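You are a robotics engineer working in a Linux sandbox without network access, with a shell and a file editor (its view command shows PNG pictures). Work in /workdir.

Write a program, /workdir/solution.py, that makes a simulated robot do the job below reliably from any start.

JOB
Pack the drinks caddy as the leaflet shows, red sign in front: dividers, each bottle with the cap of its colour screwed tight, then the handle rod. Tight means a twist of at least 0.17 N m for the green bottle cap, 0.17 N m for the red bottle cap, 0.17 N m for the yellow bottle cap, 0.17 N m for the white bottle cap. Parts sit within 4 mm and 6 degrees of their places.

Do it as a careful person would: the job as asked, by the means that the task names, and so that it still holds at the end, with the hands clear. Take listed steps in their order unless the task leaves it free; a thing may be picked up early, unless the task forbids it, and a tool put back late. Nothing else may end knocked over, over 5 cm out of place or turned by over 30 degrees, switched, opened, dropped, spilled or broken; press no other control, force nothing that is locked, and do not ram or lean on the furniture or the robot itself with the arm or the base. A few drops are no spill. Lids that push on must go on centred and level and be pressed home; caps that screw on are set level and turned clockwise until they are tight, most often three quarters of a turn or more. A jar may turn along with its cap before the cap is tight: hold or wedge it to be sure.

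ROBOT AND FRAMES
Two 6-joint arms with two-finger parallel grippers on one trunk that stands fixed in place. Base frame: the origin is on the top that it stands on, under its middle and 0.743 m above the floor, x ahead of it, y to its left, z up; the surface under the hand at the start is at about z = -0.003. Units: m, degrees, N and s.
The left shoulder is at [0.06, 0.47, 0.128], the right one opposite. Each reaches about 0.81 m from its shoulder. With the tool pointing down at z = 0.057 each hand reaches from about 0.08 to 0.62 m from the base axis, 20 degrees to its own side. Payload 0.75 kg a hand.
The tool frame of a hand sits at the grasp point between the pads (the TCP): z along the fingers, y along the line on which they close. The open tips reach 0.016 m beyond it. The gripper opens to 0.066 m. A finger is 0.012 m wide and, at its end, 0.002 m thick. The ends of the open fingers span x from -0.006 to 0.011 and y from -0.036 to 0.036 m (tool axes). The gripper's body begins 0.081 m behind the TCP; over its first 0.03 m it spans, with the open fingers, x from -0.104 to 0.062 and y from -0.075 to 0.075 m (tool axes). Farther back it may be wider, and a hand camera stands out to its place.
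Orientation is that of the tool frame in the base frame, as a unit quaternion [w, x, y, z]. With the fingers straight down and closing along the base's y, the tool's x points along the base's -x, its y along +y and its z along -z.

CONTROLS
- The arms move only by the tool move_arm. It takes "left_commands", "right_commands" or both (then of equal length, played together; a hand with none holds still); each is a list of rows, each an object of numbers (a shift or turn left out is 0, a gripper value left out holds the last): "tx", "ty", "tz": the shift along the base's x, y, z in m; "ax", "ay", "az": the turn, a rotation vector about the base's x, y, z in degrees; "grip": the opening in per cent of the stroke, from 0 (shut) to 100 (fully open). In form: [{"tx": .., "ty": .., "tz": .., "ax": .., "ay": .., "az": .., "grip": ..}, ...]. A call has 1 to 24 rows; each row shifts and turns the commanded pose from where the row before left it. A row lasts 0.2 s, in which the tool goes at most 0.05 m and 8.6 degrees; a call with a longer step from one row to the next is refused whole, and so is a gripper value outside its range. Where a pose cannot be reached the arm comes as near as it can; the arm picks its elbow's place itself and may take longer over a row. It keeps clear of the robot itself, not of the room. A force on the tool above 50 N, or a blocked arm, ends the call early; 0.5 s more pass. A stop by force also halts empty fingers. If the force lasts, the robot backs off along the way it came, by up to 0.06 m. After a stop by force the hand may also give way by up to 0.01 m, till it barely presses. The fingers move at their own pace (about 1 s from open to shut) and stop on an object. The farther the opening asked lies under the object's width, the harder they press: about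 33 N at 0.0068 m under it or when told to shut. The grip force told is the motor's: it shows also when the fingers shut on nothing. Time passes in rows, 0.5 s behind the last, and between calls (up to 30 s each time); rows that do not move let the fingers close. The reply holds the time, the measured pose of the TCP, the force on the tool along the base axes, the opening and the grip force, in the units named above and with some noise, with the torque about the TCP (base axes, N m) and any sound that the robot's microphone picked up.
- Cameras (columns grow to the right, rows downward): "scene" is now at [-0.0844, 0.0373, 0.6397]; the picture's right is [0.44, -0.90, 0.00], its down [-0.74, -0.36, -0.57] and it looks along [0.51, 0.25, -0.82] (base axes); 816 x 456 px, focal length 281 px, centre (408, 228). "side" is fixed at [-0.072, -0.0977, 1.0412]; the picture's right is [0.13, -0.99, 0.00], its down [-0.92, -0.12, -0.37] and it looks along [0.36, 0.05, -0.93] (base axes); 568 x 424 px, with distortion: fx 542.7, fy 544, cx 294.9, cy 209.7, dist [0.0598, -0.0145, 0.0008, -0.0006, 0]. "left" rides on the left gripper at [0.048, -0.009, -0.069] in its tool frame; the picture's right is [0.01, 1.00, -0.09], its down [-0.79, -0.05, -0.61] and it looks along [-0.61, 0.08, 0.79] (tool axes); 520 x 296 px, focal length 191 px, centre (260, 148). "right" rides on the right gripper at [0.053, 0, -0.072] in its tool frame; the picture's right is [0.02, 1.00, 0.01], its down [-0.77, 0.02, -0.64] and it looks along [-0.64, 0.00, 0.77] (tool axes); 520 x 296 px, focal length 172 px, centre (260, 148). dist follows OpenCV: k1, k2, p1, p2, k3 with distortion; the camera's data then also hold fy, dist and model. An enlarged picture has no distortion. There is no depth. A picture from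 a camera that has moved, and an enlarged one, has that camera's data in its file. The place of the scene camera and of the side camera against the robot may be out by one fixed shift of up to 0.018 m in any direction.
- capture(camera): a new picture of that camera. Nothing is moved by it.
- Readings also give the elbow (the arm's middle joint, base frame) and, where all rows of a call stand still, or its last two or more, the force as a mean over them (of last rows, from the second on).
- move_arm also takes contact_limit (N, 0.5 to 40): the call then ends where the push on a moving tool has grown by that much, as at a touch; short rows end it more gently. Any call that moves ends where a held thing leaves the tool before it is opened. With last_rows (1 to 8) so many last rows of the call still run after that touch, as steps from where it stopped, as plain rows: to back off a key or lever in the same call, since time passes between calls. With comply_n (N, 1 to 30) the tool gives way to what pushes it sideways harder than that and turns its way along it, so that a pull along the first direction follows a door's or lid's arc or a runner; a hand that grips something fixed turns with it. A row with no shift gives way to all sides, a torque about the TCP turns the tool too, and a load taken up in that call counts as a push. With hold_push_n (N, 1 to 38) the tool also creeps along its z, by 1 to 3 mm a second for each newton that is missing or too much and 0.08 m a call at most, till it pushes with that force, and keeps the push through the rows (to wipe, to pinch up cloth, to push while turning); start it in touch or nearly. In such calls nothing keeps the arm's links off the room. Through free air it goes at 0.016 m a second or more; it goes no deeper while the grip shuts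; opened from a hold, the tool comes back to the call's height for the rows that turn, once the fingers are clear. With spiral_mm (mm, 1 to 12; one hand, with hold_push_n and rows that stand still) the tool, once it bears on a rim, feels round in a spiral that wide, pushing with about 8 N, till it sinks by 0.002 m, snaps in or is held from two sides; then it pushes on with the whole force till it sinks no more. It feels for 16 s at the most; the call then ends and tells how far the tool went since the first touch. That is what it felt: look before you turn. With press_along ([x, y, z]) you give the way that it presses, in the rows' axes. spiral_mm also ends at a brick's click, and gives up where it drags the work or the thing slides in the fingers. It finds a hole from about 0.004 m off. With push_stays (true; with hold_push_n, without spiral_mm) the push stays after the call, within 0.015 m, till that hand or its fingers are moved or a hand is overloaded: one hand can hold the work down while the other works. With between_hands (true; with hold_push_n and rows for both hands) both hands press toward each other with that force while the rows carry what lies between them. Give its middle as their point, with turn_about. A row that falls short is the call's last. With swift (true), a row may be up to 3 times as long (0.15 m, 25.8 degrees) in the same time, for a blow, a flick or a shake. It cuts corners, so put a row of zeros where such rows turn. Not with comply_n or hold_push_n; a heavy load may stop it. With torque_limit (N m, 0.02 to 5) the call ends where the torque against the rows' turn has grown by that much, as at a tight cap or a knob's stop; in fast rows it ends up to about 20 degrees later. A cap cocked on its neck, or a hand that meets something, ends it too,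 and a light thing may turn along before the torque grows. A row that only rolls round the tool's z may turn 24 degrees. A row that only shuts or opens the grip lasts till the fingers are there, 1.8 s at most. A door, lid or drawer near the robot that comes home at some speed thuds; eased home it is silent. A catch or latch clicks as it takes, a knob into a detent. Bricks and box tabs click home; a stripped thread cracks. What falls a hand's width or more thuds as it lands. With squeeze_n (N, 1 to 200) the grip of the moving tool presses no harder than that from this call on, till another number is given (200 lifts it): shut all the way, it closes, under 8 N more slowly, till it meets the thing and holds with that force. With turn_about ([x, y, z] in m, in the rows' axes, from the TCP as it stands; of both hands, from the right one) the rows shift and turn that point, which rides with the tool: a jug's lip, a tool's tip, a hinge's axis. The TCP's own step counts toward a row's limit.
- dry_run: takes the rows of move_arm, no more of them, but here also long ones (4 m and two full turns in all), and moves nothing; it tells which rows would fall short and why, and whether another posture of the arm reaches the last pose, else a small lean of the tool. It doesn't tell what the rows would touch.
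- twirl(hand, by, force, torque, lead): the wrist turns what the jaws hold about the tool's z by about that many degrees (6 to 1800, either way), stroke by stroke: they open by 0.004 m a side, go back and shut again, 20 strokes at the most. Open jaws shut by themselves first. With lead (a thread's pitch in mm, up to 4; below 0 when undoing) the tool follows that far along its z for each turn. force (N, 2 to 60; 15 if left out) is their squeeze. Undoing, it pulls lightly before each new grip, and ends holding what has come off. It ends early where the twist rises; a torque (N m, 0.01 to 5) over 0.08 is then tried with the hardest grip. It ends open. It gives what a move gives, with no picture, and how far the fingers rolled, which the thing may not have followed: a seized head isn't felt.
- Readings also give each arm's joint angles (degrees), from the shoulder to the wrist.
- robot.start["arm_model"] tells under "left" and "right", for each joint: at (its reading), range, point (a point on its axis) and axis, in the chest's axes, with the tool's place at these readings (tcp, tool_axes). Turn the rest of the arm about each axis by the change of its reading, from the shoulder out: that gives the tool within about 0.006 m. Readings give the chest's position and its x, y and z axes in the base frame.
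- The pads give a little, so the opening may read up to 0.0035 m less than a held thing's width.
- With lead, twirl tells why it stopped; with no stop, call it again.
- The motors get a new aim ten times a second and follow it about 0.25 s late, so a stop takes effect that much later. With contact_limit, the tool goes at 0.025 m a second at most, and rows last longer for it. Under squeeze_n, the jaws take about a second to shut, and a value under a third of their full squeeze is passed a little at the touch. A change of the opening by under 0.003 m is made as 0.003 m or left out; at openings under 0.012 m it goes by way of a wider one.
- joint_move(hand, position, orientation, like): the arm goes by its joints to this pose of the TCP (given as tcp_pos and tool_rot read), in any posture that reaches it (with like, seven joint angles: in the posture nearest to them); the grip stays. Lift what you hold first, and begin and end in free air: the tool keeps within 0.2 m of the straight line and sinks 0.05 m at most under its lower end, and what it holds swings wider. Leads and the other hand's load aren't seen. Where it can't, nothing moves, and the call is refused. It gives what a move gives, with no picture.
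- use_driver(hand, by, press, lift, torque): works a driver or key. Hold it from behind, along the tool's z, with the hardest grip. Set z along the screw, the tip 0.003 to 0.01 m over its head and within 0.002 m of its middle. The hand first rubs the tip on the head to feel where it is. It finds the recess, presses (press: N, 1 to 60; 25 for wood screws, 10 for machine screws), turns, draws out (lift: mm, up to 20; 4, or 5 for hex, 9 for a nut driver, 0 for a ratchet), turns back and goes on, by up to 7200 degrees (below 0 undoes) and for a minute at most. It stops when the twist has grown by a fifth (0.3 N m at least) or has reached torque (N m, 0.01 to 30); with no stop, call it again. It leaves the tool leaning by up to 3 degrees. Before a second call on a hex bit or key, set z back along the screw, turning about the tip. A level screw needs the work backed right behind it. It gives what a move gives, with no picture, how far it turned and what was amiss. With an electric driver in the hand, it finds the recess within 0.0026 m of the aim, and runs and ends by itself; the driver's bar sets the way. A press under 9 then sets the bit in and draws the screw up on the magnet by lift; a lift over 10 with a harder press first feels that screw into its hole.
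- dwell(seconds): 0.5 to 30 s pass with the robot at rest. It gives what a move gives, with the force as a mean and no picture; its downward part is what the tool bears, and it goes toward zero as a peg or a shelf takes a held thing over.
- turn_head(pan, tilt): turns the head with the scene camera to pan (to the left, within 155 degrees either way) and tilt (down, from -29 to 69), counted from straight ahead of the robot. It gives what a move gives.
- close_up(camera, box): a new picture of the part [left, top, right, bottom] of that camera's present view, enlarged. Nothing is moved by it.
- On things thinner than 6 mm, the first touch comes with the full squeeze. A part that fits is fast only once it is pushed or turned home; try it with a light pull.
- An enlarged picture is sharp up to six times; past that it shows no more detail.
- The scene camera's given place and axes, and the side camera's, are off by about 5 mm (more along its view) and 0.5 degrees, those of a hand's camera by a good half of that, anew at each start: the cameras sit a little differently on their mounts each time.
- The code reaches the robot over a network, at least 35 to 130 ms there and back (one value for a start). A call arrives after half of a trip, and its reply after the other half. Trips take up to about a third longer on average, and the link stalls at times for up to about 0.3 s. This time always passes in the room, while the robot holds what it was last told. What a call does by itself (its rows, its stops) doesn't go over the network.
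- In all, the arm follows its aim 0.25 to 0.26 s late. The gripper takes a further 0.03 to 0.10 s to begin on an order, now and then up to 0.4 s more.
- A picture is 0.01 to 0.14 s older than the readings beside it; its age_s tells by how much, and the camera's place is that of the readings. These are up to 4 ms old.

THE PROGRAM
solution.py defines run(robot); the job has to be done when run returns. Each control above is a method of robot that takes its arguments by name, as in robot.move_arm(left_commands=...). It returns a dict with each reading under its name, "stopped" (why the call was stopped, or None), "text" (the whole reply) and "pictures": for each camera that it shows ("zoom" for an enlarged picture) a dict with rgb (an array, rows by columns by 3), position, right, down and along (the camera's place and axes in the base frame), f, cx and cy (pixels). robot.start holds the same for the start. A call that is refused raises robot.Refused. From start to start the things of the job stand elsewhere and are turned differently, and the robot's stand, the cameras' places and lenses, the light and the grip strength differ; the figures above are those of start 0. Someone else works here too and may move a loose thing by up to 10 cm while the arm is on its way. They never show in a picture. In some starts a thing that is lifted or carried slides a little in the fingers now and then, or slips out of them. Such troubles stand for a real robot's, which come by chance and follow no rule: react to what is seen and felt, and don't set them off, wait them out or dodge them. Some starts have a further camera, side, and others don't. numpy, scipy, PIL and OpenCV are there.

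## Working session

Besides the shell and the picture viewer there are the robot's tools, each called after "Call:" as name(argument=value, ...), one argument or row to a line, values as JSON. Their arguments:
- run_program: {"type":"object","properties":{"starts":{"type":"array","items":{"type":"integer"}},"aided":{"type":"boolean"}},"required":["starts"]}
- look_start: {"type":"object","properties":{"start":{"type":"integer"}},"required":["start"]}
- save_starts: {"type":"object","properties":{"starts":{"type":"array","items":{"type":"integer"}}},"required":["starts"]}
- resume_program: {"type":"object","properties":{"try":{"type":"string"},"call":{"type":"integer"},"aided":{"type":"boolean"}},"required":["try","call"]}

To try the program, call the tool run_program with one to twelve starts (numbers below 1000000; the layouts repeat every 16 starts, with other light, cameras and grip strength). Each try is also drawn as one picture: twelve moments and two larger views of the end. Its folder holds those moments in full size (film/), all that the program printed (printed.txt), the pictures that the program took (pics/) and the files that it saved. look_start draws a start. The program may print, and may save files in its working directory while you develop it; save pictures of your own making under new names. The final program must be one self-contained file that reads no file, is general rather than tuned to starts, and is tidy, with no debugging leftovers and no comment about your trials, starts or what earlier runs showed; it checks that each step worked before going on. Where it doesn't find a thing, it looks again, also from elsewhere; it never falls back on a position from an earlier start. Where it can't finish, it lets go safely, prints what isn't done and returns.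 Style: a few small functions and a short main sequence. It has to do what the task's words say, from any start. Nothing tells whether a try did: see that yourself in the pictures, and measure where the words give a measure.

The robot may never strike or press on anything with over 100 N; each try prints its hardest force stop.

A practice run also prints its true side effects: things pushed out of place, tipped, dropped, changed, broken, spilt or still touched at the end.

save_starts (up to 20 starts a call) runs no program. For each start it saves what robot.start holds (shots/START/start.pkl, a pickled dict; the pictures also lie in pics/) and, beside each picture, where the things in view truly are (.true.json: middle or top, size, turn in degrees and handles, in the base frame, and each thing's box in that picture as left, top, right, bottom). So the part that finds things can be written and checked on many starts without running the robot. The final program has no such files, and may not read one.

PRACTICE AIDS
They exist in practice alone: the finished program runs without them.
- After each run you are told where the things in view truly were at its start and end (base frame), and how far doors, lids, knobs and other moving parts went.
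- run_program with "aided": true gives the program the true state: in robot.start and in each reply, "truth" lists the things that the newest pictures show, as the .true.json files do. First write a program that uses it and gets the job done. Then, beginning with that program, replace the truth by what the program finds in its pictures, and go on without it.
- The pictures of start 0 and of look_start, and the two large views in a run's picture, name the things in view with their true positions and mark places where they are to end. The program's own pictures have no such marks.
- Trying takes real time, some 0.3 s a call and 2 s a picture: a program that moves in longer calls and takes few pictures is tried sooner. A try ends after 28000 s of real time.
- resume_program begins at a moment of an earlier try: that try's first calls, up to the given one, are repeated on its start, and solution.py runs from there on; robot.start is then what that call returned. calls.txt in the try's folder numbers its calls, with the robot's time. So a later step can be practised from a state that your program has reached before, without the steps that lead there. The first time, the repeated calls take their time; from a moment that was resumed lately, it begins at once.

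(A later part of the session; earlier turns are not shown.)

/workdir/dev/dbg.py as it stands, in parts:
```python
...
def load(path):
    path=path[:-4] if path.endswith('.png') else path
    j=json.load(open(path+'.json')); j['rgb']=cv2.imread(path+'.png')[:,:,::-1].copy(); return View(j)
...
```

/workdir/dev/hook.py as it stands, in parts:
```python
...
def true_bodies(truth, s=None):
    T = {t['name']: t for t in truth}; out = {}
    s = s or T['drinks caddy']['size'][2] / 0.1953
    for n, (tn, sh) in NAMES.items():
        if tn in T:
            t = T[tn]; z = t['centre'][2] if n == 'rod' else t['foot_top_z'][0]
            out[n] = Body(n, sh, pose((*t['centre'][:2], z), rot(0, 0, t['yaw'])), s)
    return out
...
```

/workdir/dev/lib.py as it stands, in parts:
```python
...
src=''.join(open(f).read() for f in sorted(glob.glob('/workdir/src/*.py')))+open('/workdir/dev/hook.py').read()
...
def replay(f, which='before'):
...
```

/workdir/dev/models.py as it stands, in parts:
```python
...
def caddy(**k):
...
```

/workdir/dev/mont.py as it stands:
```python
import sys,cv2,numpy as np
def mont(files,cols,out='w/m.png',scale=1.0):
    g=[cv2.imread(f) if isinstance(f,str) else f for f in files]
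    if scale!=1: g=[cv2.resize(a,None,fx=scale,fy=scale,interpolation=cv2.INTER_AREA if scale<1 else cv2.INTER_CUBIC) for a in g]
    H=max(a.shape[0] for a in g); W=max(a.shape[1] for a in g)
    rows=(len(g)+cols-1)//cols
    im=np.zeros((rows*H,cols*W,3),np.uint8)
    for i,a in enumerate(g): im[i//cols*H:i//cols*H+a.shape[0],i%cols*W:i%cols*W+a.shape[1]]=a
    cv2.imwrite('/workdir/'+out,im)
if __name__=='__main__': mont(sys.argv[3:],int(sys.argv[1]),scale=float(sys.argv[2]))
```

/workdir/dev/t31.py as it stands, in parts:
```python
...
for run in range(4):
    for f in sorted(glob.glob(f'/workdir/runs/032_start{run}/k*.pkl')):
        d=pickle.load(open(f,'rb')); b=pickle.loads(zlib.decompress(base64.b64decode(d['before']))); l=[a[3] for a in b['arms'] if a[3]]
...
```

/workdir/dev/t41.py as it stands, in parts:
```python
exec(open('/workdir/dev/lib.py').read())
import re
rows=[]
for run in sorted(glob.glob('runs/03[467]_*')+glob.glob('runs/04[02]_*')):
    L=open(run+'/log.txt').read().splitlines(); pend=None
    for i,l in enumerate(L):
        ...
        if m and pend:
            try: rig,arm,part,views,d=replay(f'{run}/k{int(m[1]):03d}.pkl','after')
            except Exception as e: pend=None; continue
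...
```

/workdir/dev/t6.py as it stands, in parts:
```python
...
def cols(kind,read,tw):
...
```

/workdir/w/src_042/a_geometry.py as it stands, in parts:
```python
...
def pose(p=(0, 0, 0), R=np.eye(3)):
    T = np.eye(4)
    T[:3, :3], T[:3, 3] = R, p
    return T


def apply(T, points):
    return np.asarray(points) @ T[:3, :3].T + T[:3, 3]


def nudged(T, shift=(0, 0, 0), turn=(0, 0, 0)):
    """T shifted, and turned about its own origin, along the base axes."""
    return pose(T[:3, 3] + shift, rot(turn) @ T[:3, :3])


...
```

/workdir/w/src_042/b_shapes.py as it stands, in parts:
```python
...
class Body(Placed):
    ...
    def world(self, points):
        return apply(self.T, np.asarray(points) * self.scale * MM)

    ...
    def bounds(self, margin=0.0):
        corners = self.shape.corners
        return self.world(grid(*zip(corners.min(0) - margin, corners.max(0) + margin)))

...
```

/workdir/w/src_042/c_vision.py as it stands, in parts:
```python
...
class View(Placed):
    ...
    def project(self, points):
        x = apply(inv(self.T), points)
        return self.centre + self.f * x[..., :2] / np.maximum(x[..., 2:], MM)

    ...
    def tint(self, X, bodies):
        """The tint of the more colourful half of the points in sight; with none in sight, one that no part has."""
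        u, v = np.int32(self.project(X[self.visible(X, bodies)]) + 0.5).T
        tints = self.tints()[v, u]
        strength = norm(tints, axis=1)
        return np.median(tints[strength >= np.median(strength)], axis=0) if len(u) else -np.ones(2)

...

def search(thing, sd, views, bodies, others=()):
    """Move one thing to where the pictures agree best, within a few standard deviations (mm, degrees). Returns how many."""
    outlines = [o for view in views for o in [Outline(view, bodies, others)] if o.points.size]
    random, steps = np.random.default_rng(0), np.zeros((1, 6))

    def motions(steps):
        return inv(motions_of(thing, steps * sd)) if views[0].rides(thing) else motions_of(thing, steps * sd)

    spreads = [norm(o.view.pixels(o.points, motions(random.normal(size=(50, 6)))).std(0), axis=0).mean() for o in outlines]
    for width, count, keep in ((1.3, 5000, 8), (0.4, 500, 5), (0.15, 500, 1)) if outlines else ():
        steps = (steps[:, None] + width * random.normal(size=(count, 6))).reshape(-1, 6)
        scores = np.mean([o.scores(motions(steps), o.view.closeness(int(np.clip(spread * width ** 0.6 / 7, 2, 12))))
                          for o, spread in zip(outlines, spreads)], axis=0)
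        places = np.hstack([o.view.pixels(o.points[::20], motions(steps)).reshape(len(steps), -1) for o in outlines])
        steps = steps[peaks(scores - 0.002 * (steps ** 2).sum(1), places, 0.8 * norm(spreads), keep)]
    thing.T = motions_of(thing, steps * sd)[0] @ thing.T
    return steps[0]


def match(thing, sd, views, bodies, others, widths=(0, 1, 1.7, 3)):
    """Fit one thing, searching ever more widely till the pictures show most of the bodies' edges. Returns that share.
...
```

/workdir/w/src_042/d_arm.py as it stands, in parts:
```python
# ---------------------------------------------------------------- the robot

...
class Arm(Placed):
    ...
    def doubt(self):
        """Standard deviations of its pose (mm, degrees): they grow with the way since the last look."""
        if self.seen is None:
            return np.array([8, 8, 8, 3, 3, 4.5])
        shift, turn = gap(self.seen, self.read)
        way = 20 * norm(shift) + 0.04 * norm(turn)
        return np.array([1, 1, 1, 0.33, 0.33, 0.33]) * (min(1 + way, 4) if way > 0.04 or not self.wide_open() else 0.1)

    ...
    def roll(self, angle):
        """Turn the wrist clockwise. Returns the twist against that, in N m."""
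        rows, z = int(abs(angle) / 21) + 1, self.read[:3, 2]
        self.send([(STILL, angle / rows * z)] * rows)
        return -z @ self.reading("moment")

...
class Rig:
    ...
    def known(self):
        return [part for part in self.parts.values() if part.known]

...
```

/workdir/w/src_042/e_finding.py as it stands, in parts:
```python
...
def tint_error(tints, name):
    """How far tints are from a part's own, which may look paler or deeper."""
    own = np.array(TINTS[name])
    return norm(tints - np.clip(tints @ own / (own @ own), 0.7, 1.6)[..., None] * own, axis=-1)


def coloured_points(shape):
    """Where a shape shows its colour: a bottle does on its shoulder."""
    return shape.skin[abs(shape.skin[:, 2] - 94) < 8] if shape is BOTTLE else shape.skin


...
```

```bash
cd /workdir && cat > dev/t42.py <<'EOF'
exec(open('/workdir/dev/lib.py').read())
import re
rows={}
for run in sorted(glob.glob('runs/03[467]_*')+glob.glob('runs/04[02]_*')):
    for l in open(run+'/log.txt').read().splitlines():
        m=re.match(r'#\d+ v(\d+) look \w+ (\w+ (bottle|cap|divider)) ([\d.]+)',l)
        if m:
            try: rig,arm,part,views,d=replay(f'{run}/k{int(m[1]):03d}.pkl','after')
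            except Exception as e: continue
            if part.carrier or 0<float(m[4])<0.4: continue
            v=views[0]
            t=v.tint(part.world(coloured_points(part.shape)),[part,*rig.known()])
            g=-np.diff(np.median(v.log[::4,::4],axis=(0,1)))
            e={o.name:float(tint_error(t,o.name)) for o in rig.parts.values() if o.shape is part.shape}
            own=e.pop(part.name)
            rows.setdefault(part.name,[]).append((*t,*(t+g),own,min(e.values())))
            if own>min(e.values())-0.05 and 'div' not in part.name: print(run,m[1],part.name,t,g,round(own,2),min(e,key=e.get),round(min(e.values()),2))
for k,r in rows.items():
    r=np.array(r); print(k,len(r),'mean',r.mean(0),'sd',r.std(0),'max own',r[:,4].max())
EOF
python3 dev/t42.py
```

```text
Traceback (most recent call last):
  File "/workdir/dev/t42.py", line 16, in <module>
    rows.setdefault(part.name,[]).append((*t,*(t+g),own,min(e.values())))
                                                        ~~~^^^^^^^^^^^^
ValueError: min() iterable argument is empty
```

```bash
cd /workdir && sed -i "s/own=e.pop(part.name)/own=e.pop(part.name); e['x']=9/" dev/t42.py && python3 dev/t42.py
```

```text
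runs/034_start4 137 green cap [ 0.1  -0.06] [0.1  0.22] 0.57 white cap 0.1
runs/034_start7 91 yellow bottle [0.13 0.43] [0.06 0.35] 0.21 green bottle 0.18
runs/036_start10 226 yellow cap [ 0.03 -0.01] [0.23 0.23] 0.63 white cap 0.03
runs/036_start9 130 red bottle [-0.11 -0.09] [0.21 0.09] 0.74 white bottle 0.13
runs/036_start9 150 red bottle [-0.14 -0.14] [0.25 0.16] 0.77 white bottle 0.19
runs/037_start12 165 yellow bottle [0.15 0.38] [0.09 0.14] 0.25 green bottle 0.19
runs/037_start12 166 yellow bottle [0.16 0.39] [0.07 0.13] 0.24 green bottle 0.21
runs/040_start35 89 yellow bottle [0.14 0.48] [0.13 0.23] 0.15 green bottle 0.19
runs/040_start35 90 yellow bottle [0.14 0.48] [0.14 0.24] 0.16 green bottle 0.19
runs/042_start40 85 yellow bottle [0.11 0.29] [0.2  0.14] 0.35 green bottle 0.17
runs/042_start44 87 yellow bottle [0.12 0.31] [0.1  0.16] 0.33 green bottle 0.18
runs/042_start47 95 yellow bottle [0.07 0.68] [0.29 0.24] 0.12 green bottle 0.14
long divider 56 mean [0.   0.12 0.16 0.3  0.11 9.  ] sd [0.05 0.06 0.05 0.05 0.05 0.  ] max own 0.21113732086395312
short divider 52 mean [0.07 0.12 0.26 0.33 0.12 9.  ] sd [0.03 0.05 0.05 0.06 0.04 0.  ] max own 0.1902701685859541
green bottle 62 mean [-0.12  0.46 -0.03  0.66  0.07  0.34] sd [0.04 0.1  0.06 0.09 0.04 0.05] max own 0.1699285430288582
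red bottle 68 mean [ 0.78 -0.28  0.92 -0.12  0.1   0.81] sd [0.2  0.1  0.2  0.1  0.13 0.18] max own 0.7684766661870404
yellow bottle 57 mean [0.19 0.74 0.29 0.94 0.1  0.31] sd [0.05 0.28 0.04 0.29 0.07 0.12] max own 0.34579941712130796
white bottle 54 mean [-0.05 -0.07  0.03  0.07  0.08  0.43] sd [0.04 0.06 0.03 0.03 0.06 0.06] max own 0.22713165322552867
green cap 44 mean [-0.52  0.27 -0.33  0.53  0.15  0.6 ] sd [0.11 0.06 0.1  0.08 0.07 0.09] max own 0.5651388639380063
red cap 42 mean [ 0.64 -0.09  0.84  0.13  0.12  0.64] sd [0.09 0.09 0.09 0.09 0.06 0.09] max own 0.2554655075073242
yellow cap 44 mean [-0.02  0.75  0.18  0.99  0.15  0.54] sd [0.03 0.17 0.04 0.19 0.08 0.12] max own 0.6340041967756742
white cap 42 mean [-0.16 -0.17  0.03  0.05  0.2   0.5 ] sd [0.03 0.05 0.04 0.03 0.04 0.04] max own 0.2770224509477924
```

```bash
cd /workdir && for f in runs/03[467]_*/log.txt runs/04[02]_*/log.txt; do grep -B5 -E "missed|not get round" $f | grep -E "choose|settle|grip|Trouble|feed" | sed -E 's/feed (True|False) .*\|(.*\|.*)/feed \1 ..\2/' | cut -c1-150 | sed "s|^|${f:5:11} |"; done; sed -n 433,470p runs/042_start45/log.txt | cut -c1-200
```

```text
034_start4/ choose red bottle 0.98 right at [  0.     0.   113.99] z [ 0.22  0.13 -0.97] x [ 0.49 -0.83  0.26] 0.2s
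034_start4/    #261 feed True .. 1.0,1.0,-3.4 F1.7 | 1.3,0.2,5.3 F0.2 turn [ 0.41 -0.44  0.03]
034_start4/ grip 30.6
034_start4/ Trouble: the fingers missed the red bottle.
034_start4/ choose white bottle 1.09 right at [  0.     0.   113.99] z [ 0.35  0.35 -0.87] x [-0.61 -0.61 -0.5 ] 0.2s
034_start4/    #437 feed True .. 0.5,2.5,-4.5 F3.3 | 1.5,2.0,4.1 F3.1 turn [ 0.41 -0.32 -0.07]
034_start4/ grip 30.8
034_start4/ Trouble: the fingers missed the white bottle.
034_start4/ choose rod 0.80 left at [-22.43   0.     0.93] z [ 0.34  0.   -0.94] x [-0.01  0.94 -0.33] 0.0s
034_start4/    #1756 feed True .. 1.2,-1.4,-5.3 F3.6 | -0.4,0.8,0.0 F3.5 turn [-0.05 -0.2  -0.26]
034_start4/ grip 28.3
034_start4/ Trouble: the fingers missed the rod.
034_start5/ choose yellow bottle 0.93 right at [  0.     0.   112.31] z [ 0.35  0.35 -0.87] x [-0.61  0.61  0.5 ] 0.1s
034_start5/    #391 feed True .. 0.0,2.0,-1.1 F3.4 | -0.3,-1.0,1.1 F3.6 turn [ 0.1   0.23 -0.27]
034_start5/ grip 31.4
034_start5/ Trouble: the fingers missed the yellow bottle.
034_start6/    #1129 feed True .. -0.0,-0.0,-3.0 F1.7 | 0.6,0.7,2.7 F0.6 turn [-0.04  0.09  0.16]
034_start6/ grip 0.0
034_start6/ Trouble: the fingers missed the yellow cap.
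036_start10    #171 feed True .. -0.5,0.5,-4.4 F2.1 | 1.0,1.4,-1.0 F0.8 turn [ 0.55 -0.14  0.09]
036_start10 settle 1 [ 1.   1.3 -0.8] from [ 1.   1.4 -1.   0.6 -0.1  0.1]
036_start10 grip 0.0
036_start10 Trouble: the fingers missed the long divider.
036_start10 choose short divider 0.62 left at [-22.19   0.    52.71] z [ 0.28 -0.   -0.96] x [-0.96 -0.01  0.28] 0.5s
036_start10    #385 feed True .. 0.2,-0.6,-5.1 F1.4 | 0.7,0.3,-0.7 F2.6 turn [ 0.15  0.26 -0.05]
036_start10 grip 0.0
036_start10 Trouble: the fingers missed the short divider.
036_start9/ choose short divider 0.87 left at [-30.5    0.    57.96] z [ 0.28 -0.   -0.96] x [0.96 0.01 0.28] 0.4s
036_start9/    #236 feed True .. -0.0,-0.9,-4.6 F-0.5 | -0.0,-0.1,-1.0 F2.5 turn [-0.17  0.15  0.11]
036_start9/ grip 0.0
036_start9/ Trouble: the fingers missed the short divider.
036_start9/ choose short divider 0.78 left at [-30.5    0.    57.96] z [ 0.28 -0.   -0.96] x [0.96 0.   0.28] 0.5s
036_start9/    #334 feed True .. 1.7,0.5,-5.2 F2.8 | 0.5,0.5,0.6 F3.3 turn [0.01 0.2  0.14]
036_start9/ grip 0.0
036_start9/ Trouble: the fingers missed the short divider.
036_start9/    #505 feed True .. 6.3,9.2,3.4 F3.5 | 6.6,9.3,3.4 F3.5 turn [-0.76 -0.23 15.03]
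036_start9/ settle 16 [14.8 18.1  2.9] from [ 6.6  9.3  3.4 -0.8 -0.2 15. ]
036_start9/ Trouble: the fingers do not get round the red bottle.
036_start9/    #611 feed True .. -0.1,0.7,-3.5 F-0.8 | -0.6,-0.8,2.3 F-1.2 turn [-0.09 -0.28  2.34]
036_start9/ settle 1 [-0.6 -0.2  1. ] from [-0.6 -0.8  2.3 -0.1 -0.3  2.3]
036_start9/ grip 0.0
036_start9/ Trouble: the fingers missed the red bottle.
040_start36 choose yellow bottle 1.03 right at [  0.     0.   113.92] z [ 0.18 -0.68 -0.71] x [-0.18  0.68 -0.71] 0.2s
040_start36    #331 feed True .. 3.6,0.2,-1.9 F5.6 | -0.3,0.3,2.1 F5.7 turn [-0.13 -0.03 -0.01]
040_start36 grip 31.3
040_start36 Trouble: the fingers missed the yellow bottle.
040_start36 choose white cap 0.37 right at [ 0.    0.   12.14] z [ 0.  0. -1.] x [-0.75 -0.66 -0.01] 0.3s
040_start36    #789 feed True .. 0.1,-0.4,-2.9 F2.3 | 0.3,-0.2,1.3 F2.0 turn [-0.17  0.16  0.38]
040_start36 grip 37.7
040_start36 Trouble: the fingers missed the white cap.
040_start36 choose rod 0.80 left at [-22.41   0.     0.93] z [ 0.34  0.   -0.94] x [-0.03  0.94 -0.33] 0.0s
040_start36    #1809 feed True .. 2.2,-1.1,-4.5 F2.1 | -0.4,1.9,0.4 F3.2 turn [ 0.03  0.2  -0.04]
040_start36 settle 1 [-0.4 -0.5  1.5] from [-0.4  1.9  0.4  0.   0.2 -0. ]
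040_start36 grip 28.3
040_start36 Trouble: the fingers missed the rod.
042_start41 choose red bottle 1.15 right at [  0.     0.   120.73] z [-0.26  0.   -0.97] x [-0.   -0.97  0.26] 0.3s
042_start41    #324 feed True .. -2.1,1.4,-4.9 F2.2 | -0.3,0.6,-0.1 F2.5 turn [-0.27  0.11  0.08]
042_start41 grip 30.7
042_start41 Trouble: the fingers missed the red bottle.
042_start43    #209 feed True .. -1.3,0.6,-2.8 F2.4 | 0.1,-0.3,3.0 F1.8 turn [ 0.2   0.05 -0.1 ]
042_start43 settle 4 [ 0.6 -0.6  2.8] from [ 0.1 -0.3  3.   0.2  0.1 -0.1]
042_start43 grip 0.0
042_start43 Trouble: the fingers missed the green bottle.
042_start43 choose green bottle 1.15 right at [  0.     0.   121.14] z [ 0.25 -0.07 -0.97] x [-0.25 -0.93 -0.26] 0.8s
042_start43    #340 feed True .. 1.2,0.1,-3.7 F2.6 | -0.5,-0.3,1.8 F2.8 turn [ 0.3  -0.23 -0.13]
042_start43 grip 29.8
042_start43 Trouble: the fingers missed the green bottle.
042_start45 choose rod 0.86 left at [-22.91   0.     0.95] z [ 0.34  0.   -0.94] x [ 0.01  0.94 -0.33] 0.0s
042_start45    #1599 feed False .. 4.8,-0.6,-13.6 F5.6 | 1.3,0.8,-11.3 F25.6 turn [0.35 0.72 0.44]
042_start45 Trouble: the fingers do not get round the rod.
042_start45 choose rod 0.86 left at [-22.91   0.     0.95] z [ 0.34  0.   -0.94] x [ 0.01  0.94 -0.33] 0.0s
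042_start45    #1617 feed True .. -1.3,-0.5,-3.2 F3.1 | -0.4,-0.9,0.6 F4.3 turn [ 0.23 -0.21  0.11]
042_start45 grip 0.0
042_start45 Trouble: the fingers missed the rod.
042_start45 choose rod 0.74 left at [-22.91   0.     0.95] z [ 0.17  0.   -0.98] x [ 0.01  0.99 -0.16] 0.0s
042_start45    #1632 feed False .. 5.1,-1.4,-16.3 F2.7 | 2.9,0.0,-12.5 F16.3 turn [0.26 0.28 0.51]
042_start45 Trouble: the fingers do not get round the rod.
CHECKPOINT 19 1577 time 1544.9
choose rod 0.81 left at [-22.91   0.     0.95] z [ 0.34  0.   -0.94] x [-0.01  0.94 -0.34] 0.0s
#1585 v239 look left rod 0.43 ALL0.43  corr [ 2.01 -0.99 -1.07] [ 0.1   0.95 -3.56] 1s
Trouble: the rod is not as expected.
#1590 v240 caddy [188.14 -38.34  -6.18] -90.9 moved [ 1.17 -0.94  0.03] [ 0.17 -0.01 -1.47] ([0.184, -0.04, 0.091], -91.0)
locate [('rod', True)] True  6s
choose rod 0.81 left at [-22.91   0.     0.95] z [ 0.34  0.   -0.94] x [ 0.01  0.94 -0.33] 0.0s
ALIAS rod [-11.92   0.93  -0.66] [-0.   -0.    0.06]
#1594 v242 look left rod 0.49 ALL0.49  corr [  2.26 -12.33  -3.14] [-1.66  0.73 -2.91] 1s
choose rod 0.86 left at [-22.91   0.     0.95] z [ 0.34  0.   -0.94] x [ 0.01  0.94 -0.33] 0.0s
ALIAS rod [-8.93  0.68 -0.52] [-0.   -0.    0.02]
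#1596 v243 look left rod 0.50 ALL0.50  corr [-0.1  -2.   -1.72] [-0.13  0.35 -0.02] 1s
   #1599 MOVED rod 3 -2 0 0 5
   #1599 feed False 3.6,-0.4,-21.2 F2.5 | 4.8,-0.6,-13.6 F5.6 | 1.3,0.8,-11.3 F25.6 turn [0.35 0.72 0.44]
Trouble: the fingers do not get round the rod.
   #1600 MOVED rod 0 -1 0 0 26
#1607 v244 caddy [188.11 -38.19  -6.16] -90.9 moved [-0.03  0.15  0.02] [ 0.08 -0.    0.03] ([0.184, -0.04, 0.091], -91.0)
choose rod 0.76 left at [-22.91   0.     0.95] z [ 0.34  0.   -0.94] x [ 0.01  0.94 -0.33] 0.0s
#1610 v245 look left rod 0.46 ALL0.54  corr [ 0.84 -0.42  1.59] [-1.47  2.48 -1.36] 1s
choose rod 0.86 left at [-22.91   0.     0.95] z [ 0.34  0.   -0.94] x [ 0.01  0.94 -0.33] 0.0s
ALIAS rod [14.88 -1.25  1.03] [0. 0. 0.]
#1612 v246 look left rod 0.45 ALL0.47  corr [-0.75 -1.8  -0.59] [ 0.72 -0.49 -0.15] 1s
   #1617 feed True -0.4,-0.2,-20.5 F-0.0 | -3.1,0.3,-13.7 F0.2 | -4.1,0.4,-8.7 F3.2 | -1.3,-0.5,-3.2 F3.1 | -0.4,-0.9,0.6 F4.3 turn [ 0.23 -0.21  0.11]
grip 0.0
Trouble: the fingers missed the rod.
#1624 v247 caddy [188.12 -38.16  -6.17] -90.9 moved [ 0.01  0.02 -0.01] [ 0.03 -0.    0.03] ([0.184, -0.04, 0.091], -91.0)
choose rod 0.81 left at [-22.91   0.     0.95] z [ 0.34  0.   -0.94] x [ 0.01  0.94 -0.33] 0.0s
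ALIAS rod [-8.92  0.73 -0.63] [-0.   -0.   -0.03]
#1627 v248 look left rod 0.48 ALL0.48  corr [ 0.24 -3.82  1.1 ] [-0.6   0.44  0.69] 1s
choose rod 0.74 left at [-22.91   0.     0.95] z [ 0.17  0.   -0.98] x [ 0.01  0.99 -0.16] 0.0s
#1629 v249 look left rod 0.49 ALL0.49  corr [2.58 7.62 0.65] [ 0.64 -0.01 -0.39] 1s
   #1632 feed False 4.1,-1.5,-23.1 F3.1 | 5.1,-1.4,-16.3 F2.7 | 2.9,0.0,-12.5 F16.3 turn [0.26 0.28 0.51]
Trouble: the fingers do not get round the rod.
   #1633 MOVED rod 0 -2 0 0 3
#1637 v250 caddy [188.11 -38.11  -6.15] -90.9 moved [-0.01  0.05  0.01] [ 0.01  0.01 -0.  ] ([0.184, -0.04, 0.091], -91.0)
choose rod 0.75 left at [-22.91   0.     0.95] z [ 0.34  0.   -0.94] x [ 0.01  0.94 -0.33] 0.0s
ALIAS rod [14.85 -1.25  1.55] [0.   0.   0.03]
#1640 v251 look left rod 0.86  corr [  7.52  29.57 -13.41] [-1.15 -1.2  -1.94] 1s
```

```bash
cd /workdir && python3 dev/mont.py 2 0.7 runs/042_start45/v239* runs/042_start45/v241* runs/042_start45/v242* runs/042_start45/v243* runs/042_start45/v245* runs/042_start45/v251*
```

```text
(no output)
```

View /workdir/w/m.png

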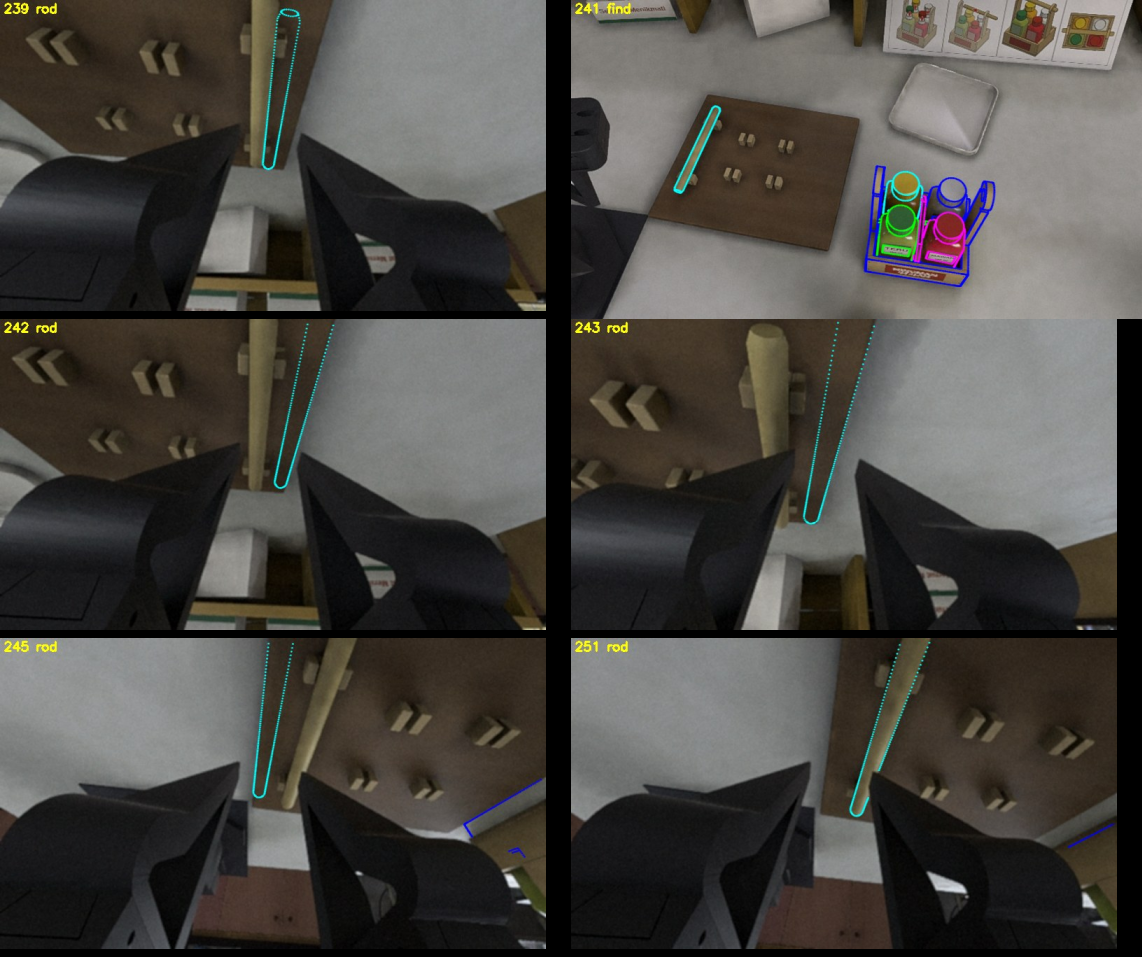

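```bash
cd /workdir && cat > dev/t43.py <<'EOF'
exec(open('/workdir/dev/lib.py').read())
for k in (239,242,243,245,248):
    out=[]
    for w in (1,1.5,2.2,3,4,6):
        rig,arm,part,views,d=replay(f'runs/042_start45/k{k}.pkl')
        T0=arm.T; sd=arm.doubt()
        s=match(arm,sd,[views[0]],rig.known(),rig.known(),(w,))
        out.append(f'{w}:{s:.2f} {gap(T0,arm.T)[0]*1000}')
    print(k,rig.clarity,sd[0],arm.error[0]*1000,*out,sep='\n   ')
EOF
python3 dev/t43.py; for f in runs/03[467]_*/log.txt runs/04[02]_*/log.txt; do grep -m1 -E "look left rod" $f | cut -c1-110; done
```

```text
239
   0.5154627742076088
   4.0
   [-17.86 -12.94   1.22]
   1:0.40 [ 0.44 -0.87  0.36]
   1.5:0.43 [ 1.59 -0.97 -1.25]
   2.2:0.43 [ 2.05 -0.99 -1.23]
   3:0.43 [ 2.37 -1.08 -1.26]
   4:0.45 [ -9.73 -12.27  -0.7 ]
   6:0.45 [-15.16 -12.61   4.04]
242
   0.5154627742076088
   4.0
   [-17.64 -11.83  -2.85]
   1:0.42 [-3.21  0.76 -1.43]
   1.5:0.45 [  2.43 -12.37  -2.94]
   2.2:0.44 [ -9.   -11.78  -1.36]
   3:0.45 [-14.26 -11.63  -0.06]
   4:0.67 [  2.31  11.95 -17.56]
   6:0.46 [-14.95 -11.5   -0.03]
243
   0.5154627742076088
   1.947086755428326
   [  0.74  12.07 -19.79]
   1:0.42 [-0.07 -2.09 -0.98]
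   1.5:0.42 [ 0.04 -2.07 -1.15]
   2.2:0.42 [ 0.22 -2.07 -1.25]
   3:0.42 [ 0.13 -2.05 -1.3 ]
   4:0.42 [ 0.15 -2.04 -1.32]
   6:0.83 [  1.17  24.73 -13.82]
245
   0.5154627742076088
   4.0
   [  0.94 -21.42  -4.12]
   1:0.52 [ 0.84 -0.6   2.32]
   1.5:0.41 [ 8.09 21.12  4.79]
   2.2:0.40 [ 6.09 21.22 12.29]
   3:0.62 [ 2.26 29.59 -9.25]
   4:0.52 [ 22.92  33.91 -10.77]
   6:0.20 [ 1.47 -6.76  3.56]
248
   0.5154627742076088
   4.0
   [-26.32 -18.33  -8.08]
   1:0.42 [ 0.57 -3.81  0.54]
   1.5:0.42 [ 0.6  -3.84  1.06]
   2.2:0.42 [-3.09 -3.6   2.25]
   3:0.41 [-7.08 -3.21  1.76]
   4:0.41 [-12.12  -2.91   5.  ]
   6:0.36 [-25.87  -1.45  -1.4 ]
#1749 v266 look left rod 0.91  corr [-0.17 -5.68 -1.84] [-0.84 -0.    0.52] 1s
#1790 v308 look left rod 0.86  corr [-6.31 -0.87  2.99] [-0.31  0.36 -0.8 ] 1s
#1758 v250 look left rod 0.89  corr [ 0.53  3.23 -8.21] [0.34 0.04 1.75] 1s
#2120 v315 look left rod 0.82  corr [ 12.64 -10.85 -10.42] [-0.97  0.57 -1.96] 1s
#1870 v256 look left rod 0.87  corr [ 2.9  -7.25 -3.98] [-1.09 -0.39 -1.66] 1s
#1777 v245 look left rod 0.89  corr [ 2.51 -4.65 -8.15] [-0.6  -0.7   0.83] 1s
#1845 v309 look left rod 0.90  corr [-1.26 -4.23 -4.27] [-0.25 -0.37 -0.97] 1s
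#1561 v222 look left rod 0.88  corr [ 7.88 -2.07 -1.53] [-0.25 -0.67 -1.28] 1s
#1680 v235 look left rod 0.88  corr [ 0.44  0.5  -2.44] [-0.   -0.13 -1.43] 1s
#1785 v255 look left rod 0.86  corr [ 1.21  1.66 -4.98] [ 0.22 -0.34 -0.89] 1s
#1773 v253 look left rod 0.87  corr [-7.39  1.45 -9.32] [-0.85 -0.86  2.04] 1s
#1612 v235 look left rod 0.89  corr [ -2.24  18.17 -24.41] [ 2.31 -3.52  4.14] 1s
#1802 v256 look left rod 0.84  corr [ 8.41 -1.92 -6.57] [-2.43 -1.17 -1.37] 1s
#1868 v258 look left rod 0.83  corr [ 6.68 -4.37 -4.04] [-1.02  0.72 -2.75] 1s
#1754 v229 look left rod 0.89  corr [ 1.88  2.8  -5.39] [ 0.33 -0.74  1.21] 1s
#1762 v254 look left rod 0.89  corr [14.22 -9.93 -4.28] [-0.05 -1.55 -3.19] 1s
#1769 v247 look left rod 0.86  corr [ 3.78 -6.12 -2.93] [-0.63  0.91 -0.62] 1s
#1677 v247 look left rod 0.82  corr [ 4.88 -3.94 -5.42] [-0.23  0.58 -1.58] 1s
#1585 v239 look left rod 0.43 ALL0.43  corr [ 2.01 -0.99 -1.07] [ 0.1   0.95 -3.56] 1s
#1672 v247 look left rod 0.88  corr [  4.75   3.73 -20.42] [ 0.81 -0.94 -2.24] 1s
```

```bash
cd /workdir && cat src/a_geometry.py | sed -n 1,111p; python3 -c "
import pickle
d=pickle.load(open('shots/0/start.pkl','rb')); print(d['arm_model']['left'])"
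```

```text
"""Pack the drinks caddy: dividers, bottles, caps, handle rod."""
from contextlib import contextmanager, suppress
from functools import lru_cache
from itertools import product

import cv2
import numpy as np
from numpy.linalg import inv, norm
from scipy.spatial import ConvexHull
from scipy.spatial.transform import Rotation

MM = 0.001


class Trouble(Exception):
    """A step that did not work."""


# ---------------------------------------------------------------- geometry

def rot(*vector):
    """Rotation matrix of a rotation vector in degrees."""
    return Rotation.from_rotvec(np.ravel(vector).astype(float), degrees=True).as_matrix()


def rotvec(R):
    return Rotation.from_matrix(R[:3, :3]).as_rotvec(degrees=True)


def pose(p=(0, 0, 0), R=np.eye(3)):
    T = np.eye(4)
    T[:3, :3], T[:3, 3] = R, p
    return T


def apply(T, points):
    return np.asarray(points) @ T[:3, :3].T + T[:3, 3]


def nudged(T, shift=(0, 0, 0), turn=(0, 0, 0)):
    """T shifted, and turned about its own origin, along the base axes."""
    return pose(T[:3, 3] + shift, rot(turn) @ T[:3, :3])


def raised(T, height):
    return nudged(T, (0, 0, height))


def gap(A, B):
    """The shift and the turn that take pose A to pose B."""
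    return B[:3, 3] - A[:3, 3], rotvec(B[:3, :3] @ A[:3, :3].T)


def along(T, distance):
    """T moved along its own z."""
    return nudged(T, distance * T[:3, 2])


def unit(v):
    return np.asarray(v, float) / norm(v)


def capped(v, most):
    return v * min(1, most / (norm(v) + 1e-9))


def heading(T):
    return np.degrees(np.arctan2(T[1, 0], T[0, 0]))


def wrap(angle, period=360):
    return (angle + period / 2) % period - period / 2


def grid(*axes):
    return np.stack(np.meshgrid(*axes, indexing="ij"), -1).reshape(-1, len(axes)).astype(float)


def span(half, step):
    n = np.ceil(half / step)
    return np.arange(-n, n + 1) * step


class Placed:
    """Something with a pose T. It may ride on a carrier, and then keeps its seat on that."""

    def __init__(self, seat, carrier=None):
        self.seat, self.carrier = seat, carrier

    @property
    def T(self):
        return self.carrier.T @ self.seat if self.carrier else self.seat

    @T.setter
    def T(self, T):
        self.seat = inv(self.carrier.T) @ T if self.carrier else T

    def ride(self, carrier):
        self.carrier, self.T = carrier, self.T

    def rides(self, thing):
        return self is thing or bool(self.carrier and self.carrier.rides(thing))

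    def hinge(self, rider):
        """The frame in which a rider's small shifts and turns are told."""
        return pose(rider.T[:3, 3], self.T[:3, :3])

    def frame(self):
        return self.carrier.hinge(self) if self.carrier else pose(self.T[:3, 3])


{'at': [53.44, 24.95, 0.0, 51.98, 0.03, 103.99, 53.0], 'range': [[-175.0, 175.0], [-104.0, 70.0], [0.0, 0.0], [2.0, 178.0], [-175.0, 175.0], [-105.0, 126.0], [-175.0, 175.0]], 'point': [[0.06, 0.47, -0.048], [0.06, 0.47, 0.0], [0.06, 0.47, 0.0], [0.1676, 0.325, 0.2469], [0.2836, 0.1685, 0.2921], [0.3416, 0.0903, 0.3147], [0.3406, 0.0916, 0.21]], 'axis': [[0.0, 0.0, -1.0], [0.8032, 0.5957, 0.0], [0.0, 0.0, 0.0], [0.8032, 0.5957, 0.0], [-0.5803, 0.7824, -0.226], [0.8033, 0.5956, -0.0005], [0.01, -0.0127, 0.9999]], 'slides': [False, False, False, False, False, False, False], 'tcp': [0.3397, 0.0928, 0.115], 'tool_axes': [[-0.9999, 0.0069, 0.0093], [0.0071, 0.9999, 0.0126], [-0.0093, 0.0127, -0.9999]]}
```

```bash
cd /workdir && cat > dev/t44.py <<'EOF'
exec(open('/workdir/dev/lib.py').read())
out={}
for run in sorted(glob.glob('runs/03[467]_*')+glob.glob('runs/04[02]_*')):
    rows=[]
    for f in sorted(glob.glob(run+'/k*.pkl')):
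        d=pickle.load(open(f,'rb')); a=pickle.loads(zlib.decompress(base64.b64decode(d['after'])))
        for i,n in enumerate(('left','right')):
            if n==d['args'][0] or len(d['shots'])>1:
                s=a['state']
                rows.append(dict(arm=n,k=f[-7:-4],main=n==d['args'][0],target=d['args'][1],share=d['share'],q=s[n+'_joint angles'],pos=s[n+'_tcp_pos'],rot=s[n+'_tool_rot'],err=a['arms'][i][0],load=a['arms'][i][3],model=s['arm_model'][n],chest=s['chest position']))
    out[run]=rows
pickle.dump(out,open('w/errs.pkl','wb'))
EOF
time python3 dev/t44.py
```

```text
real	0m33.605s
user	0m30.692s
sys	0m1.753s
```

```bash
cd /workdir && cat > dev/t45.py <<'EOF'
exec(open('/workdir/dev/lib.py').read())
D=pickle.load(open('w/errs.pkl','rb'))
def jac(r):
    m=r['model']; T=pose(r['chest']); cols=[]; pts=[]
    for q,at,p,a in zip(r['q'],m['at'],m['point'],m['axis']):
        ax=T[:3,:3]@a; P=apply(T,p); pts.append(P)
        cols.append(np.r_[np.radians(np.cross(ax,r['pos']-P))/MM,ax])
        T=T@pose(p,rot((q-at)*np.array(a)))@pose(-np.array(p))
    J=np.array(cols).T
    return J,pts
def feats(r,kind):
    J,pts=jac(r)
    B=np.eye(6); B[:3,3:]=np.radians(np.cross(np.eye(3),np.array(r['pos'])-(0.2,0,0.05))).T/MM
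    F=[J*2, B*[5,5,5,.6,.6,.6]]
    if 'g' in kind:
        lev=lambda j,P: np.cross(P-pts[j],(0,0,-1))@J[3:,j]
        F.append(np.array([J[:,j]*lev(j,pts[6])*s for j,s in ((1,4),(3,4),(4,10),(5,10))]).T)
    if 't' in kind:
        R=Rotation.from_quat(np.roll(r['rot'],-1)).as_matrix(); F.append(np.kron(np.diag([2,.5]),R))
    if 's' in kind:
        F.append(np.r_[(np.array(r['pos'])-(0.2,0,0.1))/MM*0.01,0,0,0][:,None])
    if kind=='T':
        R=Rotation.from_quat(np.roll(r['rot'],-1)).as_matrix(); F=[B*[8,8,8,2,2,2],np.kron(np.diag([5,2]),R)]
    if kind=='j': F=F[:1]
    return np.hstack(F)
for kind in ('0','T','j','','g','t','gts'):
    res=[]; rod=[]
    for run,rows in D.items():
        for arm in ('left','right'):
            prev=None; A=None; first=True
            for r in rows:
                if r['arm']!=arm or r['share']<0.52: continue
                e=np.r_[r['err'][0]/MM,r['err'][1]]; F=feats(r,kind)
                if A is None: A=np.eye(F.shape[1]); b=np.zeros(len(A)); W=np.diag(1/np.array([5,5,5,1,1,1.])**2); A+=F.T@W@F; b+=F.T@W@e
                if prev:
                    big=abs(np.array(r['q'])-prev[2]).max()>25
                    if big:
                        x=np.linalg.solve(A,b)*(kind!='0'); dF=F-prev[1]
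                        m=e-prev[0]-dF@x; res.append(m)
                        if r['target']=='rod' and first: rod.append(norm(m[:3])); first=False
                        W=np.diag(1/np.array([3,3,3,.8,.8,.8])**2); A+=dF.T@W@dF; b+=dF.T@W@(e-prev[0])
                prev=(e,F,np.array(r['q']))
    res=np.array(res); print(kind,len(res),'shift',np.percentile(norm(res[:,:3],axis=1),[50,90,99,100]),'turn',np.percentile(norm(res[:,3:],axis=1),[50,90,99,100]),'rod',np.sort(rod)[[10,-3,-2,-1]])
EOF
python3 dev/t45.py
```

```text
0 929 shift [ 5.51 12.78 27.18 37.1 ] turn [1.61 3.54 5.63 7.49] rod [ 8.84 19.64 21.3  30.51]
T 929 shift [ 6.06 14.84 26.59 37.72] turn [1.59 3.47 6.13 7.05] rod [ 8.46 20.22 22.44 28.89]
j 929 shift [ 4.53 11.28 26.56 39.38] turn [0.91 2.04 3.91 6.  ] rod [10.15 18.71 19.22 19.39]
 929 shift [ 4.25 10.94 25.58 34.73] turn [0.88 2.   3.91 6.03] rod [10.08 18.53 18.77 20.01]
g 929 shift [ 4.28 10.97 25.56 34.6 ] turn [0.93 2.1  3.93 6.56] rod [10.06 18.62 19.34 19.71]
t 929 shift [ 4.44 11.11 25.39 34.52] turn [0.87 1.98 3.69 5.99] rod [10.71 18.56 18.96 20.37]
gts 929 shift [ 4.42 11.27 24.67 32.8 ] turn [0.89 2.05 3.55 5.99] rod [ 8.79 18.05 18.58 20.01]
```

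```bash
cd /workdir && cat > dev/t46.py <<'EOF'
exec(open('/workdir/dev/lib.py').read())
import re
np.set_printoptions(precision=0)
for run in sorted(glob.glob('runs/03[467]_*')+glob.glob('runs/04[02]_*')):
    for l in open(run+'/log.txt').read().splitlines():
        m=re.match(r'#\d+ v(\d+) look left rod',l)
        if m:
            rig,arm,part,views,d=replay(f'{run}/k{int(m[1]):03d}.pkl','before')
            r0,_,_,_,d0=replay(sorted(glob.glob(f'{run}/k*.pkl'))[2],'before')
            T={t['name']:t for t in d['truth']}
            print(run[5:],'rod err',(part.T[:3,3]-T['handle rod']['centre'])*1000,'tilt %.1f'%np.degrees(part.T[2,0]),'len %.1f'%(167*part.scale-max(T['handle rod']['size'])*1000),'caddy err',(rig.caddy.T[:3,3]-[*T['drinks caddy']['centre'][:2],T['drinks caddy']['foot_top_z'][0]])*1000 if 'drinks caddy' in T else '', 'arm',arm.error[0]*1000,l.split('corr')[1][:24]); break
EOF
python3 dev/t46.py
```

```text
034_start4 rod err [ 2. -7.  8.] tilt -6.1 len 0.0 caddy err [3. 1. 2.] arm [-3. -1. 10.]  [-0.17 -5.68 -1.84] [-0
034_start5 rod err [-12.  -1.   9.] tilt 1.7 len -0.3 caddy err [-9.  4.  2.] arm [-7.  3. -2.]  [-6.31 -0.87  2.99] [-0
034_start6 rod err [ 4. -5. -7.] tilt 1.6 len 0.2 caddy err [ 1. -7. -1.] arm [12. -5. -1.]  [ 0.53  3.23 -8.21] [0.
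036_start10 rod err [ 4. -4. -1.] tilt -0.9 len -0.6 caddy err [ 4.  1. -0.] arm [-10.  10.   8.]  [ 12.64 -10.85 -10.42] Traceback (most recent call last):
  File "/workdir/dev/t46.py", line 11, in <module>
    print(run[5:],'rod err',(part.T[:3,3]-T['handle rod']['centre'])*1000,'tilt %.1f'%np.degrees(part.T[2,0]),'len %.1f'%(167*part.scale-max(T['handle rod']['size'])*1000),'caddy err',(rig.caddy.T[:3,3]-[*T['drinks caddy']['centre'][:2],T['drinks caddy']['foot_top_z'][0]])*1000 if 'drinks caddy' in T else '', 'arm',arm.error[0]*1000,l.split('corr')[1][:24]); break
                                          ~^^^^^^^^^^^^^^
KeyError: 'handle rod'
```

```bash
cd /workdir && sed -i "s/T={t\['name'\]:t for t in d\['truth'\]}/T={t['name']:t for t in d0['truth']+d['truth']}/" dev/t46.py && python3 dev/t46.py
```

```text
034_start4 rod err [ 2. -7.  8.] tilt -6.1 len 0.0 caddy err [3. 1. 2.] arm [-3. -1. 10.]  [-0.17 -5.68 -1.84] [-0
034_start5 rod err [-12.  -1.   9.] tilt 1.7 len -0.3 caddy err [-9.  4.  2.] arm [-7.  3. -2.]  [-6.31 -0.87  2.99] [-0
034_start6 rod err [ 4. -5. -7.] tilt 1.6 len 0.2 caddy err [ 1. -7. -1.] arm [12. -5. -1.]  [ 0.53  3.23 -8.21] [0.
036_start10 rod err [ 4. -4. -1.] tilt -0.9 len -0.6 caddy err [ 4.  1. -0.] arm [-10.  10.   8.]  [ 12.64 -10.85 -10.42] 
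036_start11 rod err [ 7.  0. -2.] tilt -0.1 len -0.4 caddy err [-10. -16.  -2.] arm [-2.  8.  1.]  [ 2.9  -7.25 -3.98] [-1
036_start8 rod err [ 6. -4. -3.] tilt 0.8 len 0.3 caddy err [ 6. -3. -2.] arm [-5.  1.  4.]  [ 2.51 -4.65 -8.15] [-0
037_start12 rod err [ 4. -8. -6.] tilt -0.1 len -0.2 caddy err [ 1. -5. -3.] arm [ 1. -2. -3.]  [-1.26 -4.23 -4.27] [-0
037_start13 rod err [ 6.  1. -4.] tilt 0.8 len -1.2 caddy err [ 4.  6. -0.] arm [-0.  8. -4.]  [ 7.88 -2.07 -1.53] [-0
037_start14 rod err [ 1. -5. -5.] tilt 1.2 len -1.5 caddy err [-0. -1.  1.] arm [ 2. -3. -4.]  [ 0.44  0.5  -2.44] [-0
040_start32 rod err [ 2.  7. -7.] tilt 1.2 len -0.7 caddy err [-1.  5. -1.] arm [ 1.  5. -2.]  [ 1.21  1.66 -4.98] [ 0
040_start33 rod err [ 13.  -1. -17.] tilt -1.1 len 0.3 caddy err [12.  1. -6.] arm [21. -5. -3.]  [-7.39  1.45 -9.32] [-0
040_start35 rod err [  4.   1. -14.] tilt 2.4 len 0.0 caddy err [-1. -3. -3.] arm [ 8. -5.  5.]  [ -2.24  18.17 -24.41] 
040_start36 rod err [ 6. -6.  1.] tilt -5.7 len -0.1 caddy err [ 4. -5.  1.] arm [-6. -5.  6.]  [ 8.41 -1.92 -6.57] [-2
040_start37 rod err [-8. -5.  5.] tilt 0.1 len -0.7 caddy err [-8.  2.  3.] arm [-17.   6.  -2.]  [ 6.68 -4.37 -4.04] [-1
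040_start38 rod err [ 0. -5. -5.] tilt 1.3 len -1.9 caddy err [-4. -0.  3.] arm [ 3. -5. -1.]  [ 1.88  2.8  -5.39] [ 0
042_start41 rod err [-3. -1. -3.] tilt -1.3 len -1.7 caddy err [-7.  4.  2.] arm [-28.  10.   1.]  [14.22 -9.93 -4.28] [-0
042_start42 rod err [ 4. -6. -0.] tilt -1.3 len -0.7 caddy err [ 1. -1.  0.] arm [-5.  4.  2.]  [ 3.78 -6.12 -2.93] [-0
042_start44 rod err [ 4. -9. -3.] tilt -0.3 len -0.8 caddy err [ 2. -5. -3.] arm [-3. -3. -1.]  [ 4.88 -3.94 -5.42] [-0
042_start45 rod err [ 10.   7. -12.] tilt 2.4 len -0.6 caddy err [ 3.  3. -4.] arm [-3. -0. -3.]  [ 2.01 -0.99 -1.07] [ 0
042_start47 rod err [ 13.  -0. -12.] tilt 2.7 len -0.5 caddy err [ 2. -2. -4.] arm [-9.  0.  4.]  [  4.75   3.73 -20.42] 
```

```bash
cd /workdir && cat > dev/t47.py <<'EOF'
exec(open('/workdir/dev/lib.py').read())
import re
cases=[]
for run in sorted(glob.glob('runs/03[467]_*')+glob.glob('runs/04[02]_*')):
    L=open(run+'/log.txt').read()
    for name in sys.argv[1].split(','):
        m=re.search(rf'#\d+ v(\d+) look \w+ {name} (0\.[6-9])',L)
        if m: cases.append(replay(f'{run}/k{int(m[1]):03d}.pkl','after'))
base=src[src.index('def search('):src.index('# ---------------------------------------------------------------- the robot')]
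V={'base':(base,(0,2,4)),
 'keep24':(base.replace('((1.3, 5000, 8), (0.4, 500, 5), (0.15, 500, 1))','((1.3, 5000, 30), (0.4, 200, 12), (0.15, 300, 1))'),(0,2,4)),
 'fine':(base.replace('((1.3, 5000, 8), (0.4, 500, 5), (0.15, 500, 1))','((1.3, 5000, 30), (0.4, 200, 16), (0.15, 200, 8), (0.05, 200, 1))'),(0,2,4)),
 'tol8':(base.replace('2, 12','2, 7'),(0,2,4)),
 'tol8fine':(base.replace('2, 12','2, 7').replace('((1.3, 5000, 8), (0.4, 500, 5), (0.15, 500, 1))','((1.3, 5000, 30), (0.4, 200, 16), (0.15, 200, 8), (0.05, 200, 1))'),(0,2,4)),
 'more':(base,(0,2,4,3,1.3,2.5))}
for k in sys.argv[2:]:
    code,widths=V[k]; exec(code); R=np.random.default_rng(1); ok=[]; t0=time.time(); bad=[]
    for rig,arm,part,views,d in cases:
        T0=arm.T; uv0=views[0].project(part.bounds())
        for _ in range(4):
            arm.T=nudged(T0,R.normal(size=3)*0.011,R.normal(size=3)*1.7)
            s=match(arm,[4,4,4,1.32,1.32,1.32],[views[0]],rig.known(),rig.known(),widths)
            ok.append(s>d['share']-0.12); bad+=[s]*(not ok[-1])
        arm.T=T0
    print(k,len(ok),np.mean(ok),f'{(time.time()-t0)/len(ok):.2f}s',np.sort(bad)[-5:],flush=True)
EOF
export OMP_NUM_THREADS=1; python3 dev/t47.py rod base keep24 fine & python3 dev/t47.py rod tol8 tol8fine more; wait
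```

```text
tol8 80 0.85 0.19s [0.72 0.74 0.74 0.75 0.76]
base 80 0.85 0.19s [0.72 0.74 0.74 0.75 0.76]
keep24 80 0.8625 0.19s [0.71 0.74 0.74 0.75 0.76]
tol8fine 80 0.85 0.20s [0.72 0.74 0.74 0.75 0.76]
more 80 0.85 0.19s [0.73 0.74 0.74 0.75 0.76]
fine 80 0.85 0.21s [0.72 0.74 0.74 0.75 0.76]
```

```bash
cd /workdir && sed -i "s/ok.append(s>d\['share'\]-0.12)/ok.append(s>min(d['share']-0.12,0.6))/; s/range(4)/range(10)/; s/0\.011/0.013/" dev/t47.py; export OMP_NUM_THREADS=1; python3 dev/t47.py rod base keep24 fine & python3 dev/t47.py rod tol8 tol8fine more; wait;  python3 dev/t47.py "white cap,white bottle" base keep24 fine & python3 dev/t47.py "white cap,white bottle" tol8 tol8fine more; wait
```

```text
tol8 200 0.915 0.21s [0.56 0.58 0.59 0.59 0.6 ]
base 200 0.915 0.21s [0.56 0.58 0.59 0.59 0.6 ]
keep24 200 0.915 0.22s [0.57 0.58 0.59 0.59 0.59]
tol8fine 200 0.915 0.22s [0.57 0.57 0.59 0.59 0.59]
fine 200 0.915 0.22s [0.57 0.57 0.59 0.59 0.59]
more 200 0.955 0.23s [0.5  0.54 0.55 0.59 0.59]
base 420 0.919047619047619 0.47s [0.54 0.54 0.56 0.57 0.59]
tol8 420 0.9166666666666666 0.47s [0.52 0.54 0.56 0.57 0.59]
keep24 420 0.919047619047619 0.49s [0.54 0.54 0.54 0.55 0.58]
tol8fine 420 0.930952380952381 0.50s [0.52 0.52 0.53 0.54 0.56]
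Still running in the background as job /tmp/bash_jobs.1000/dfe767772f46 (pid 9050).
```

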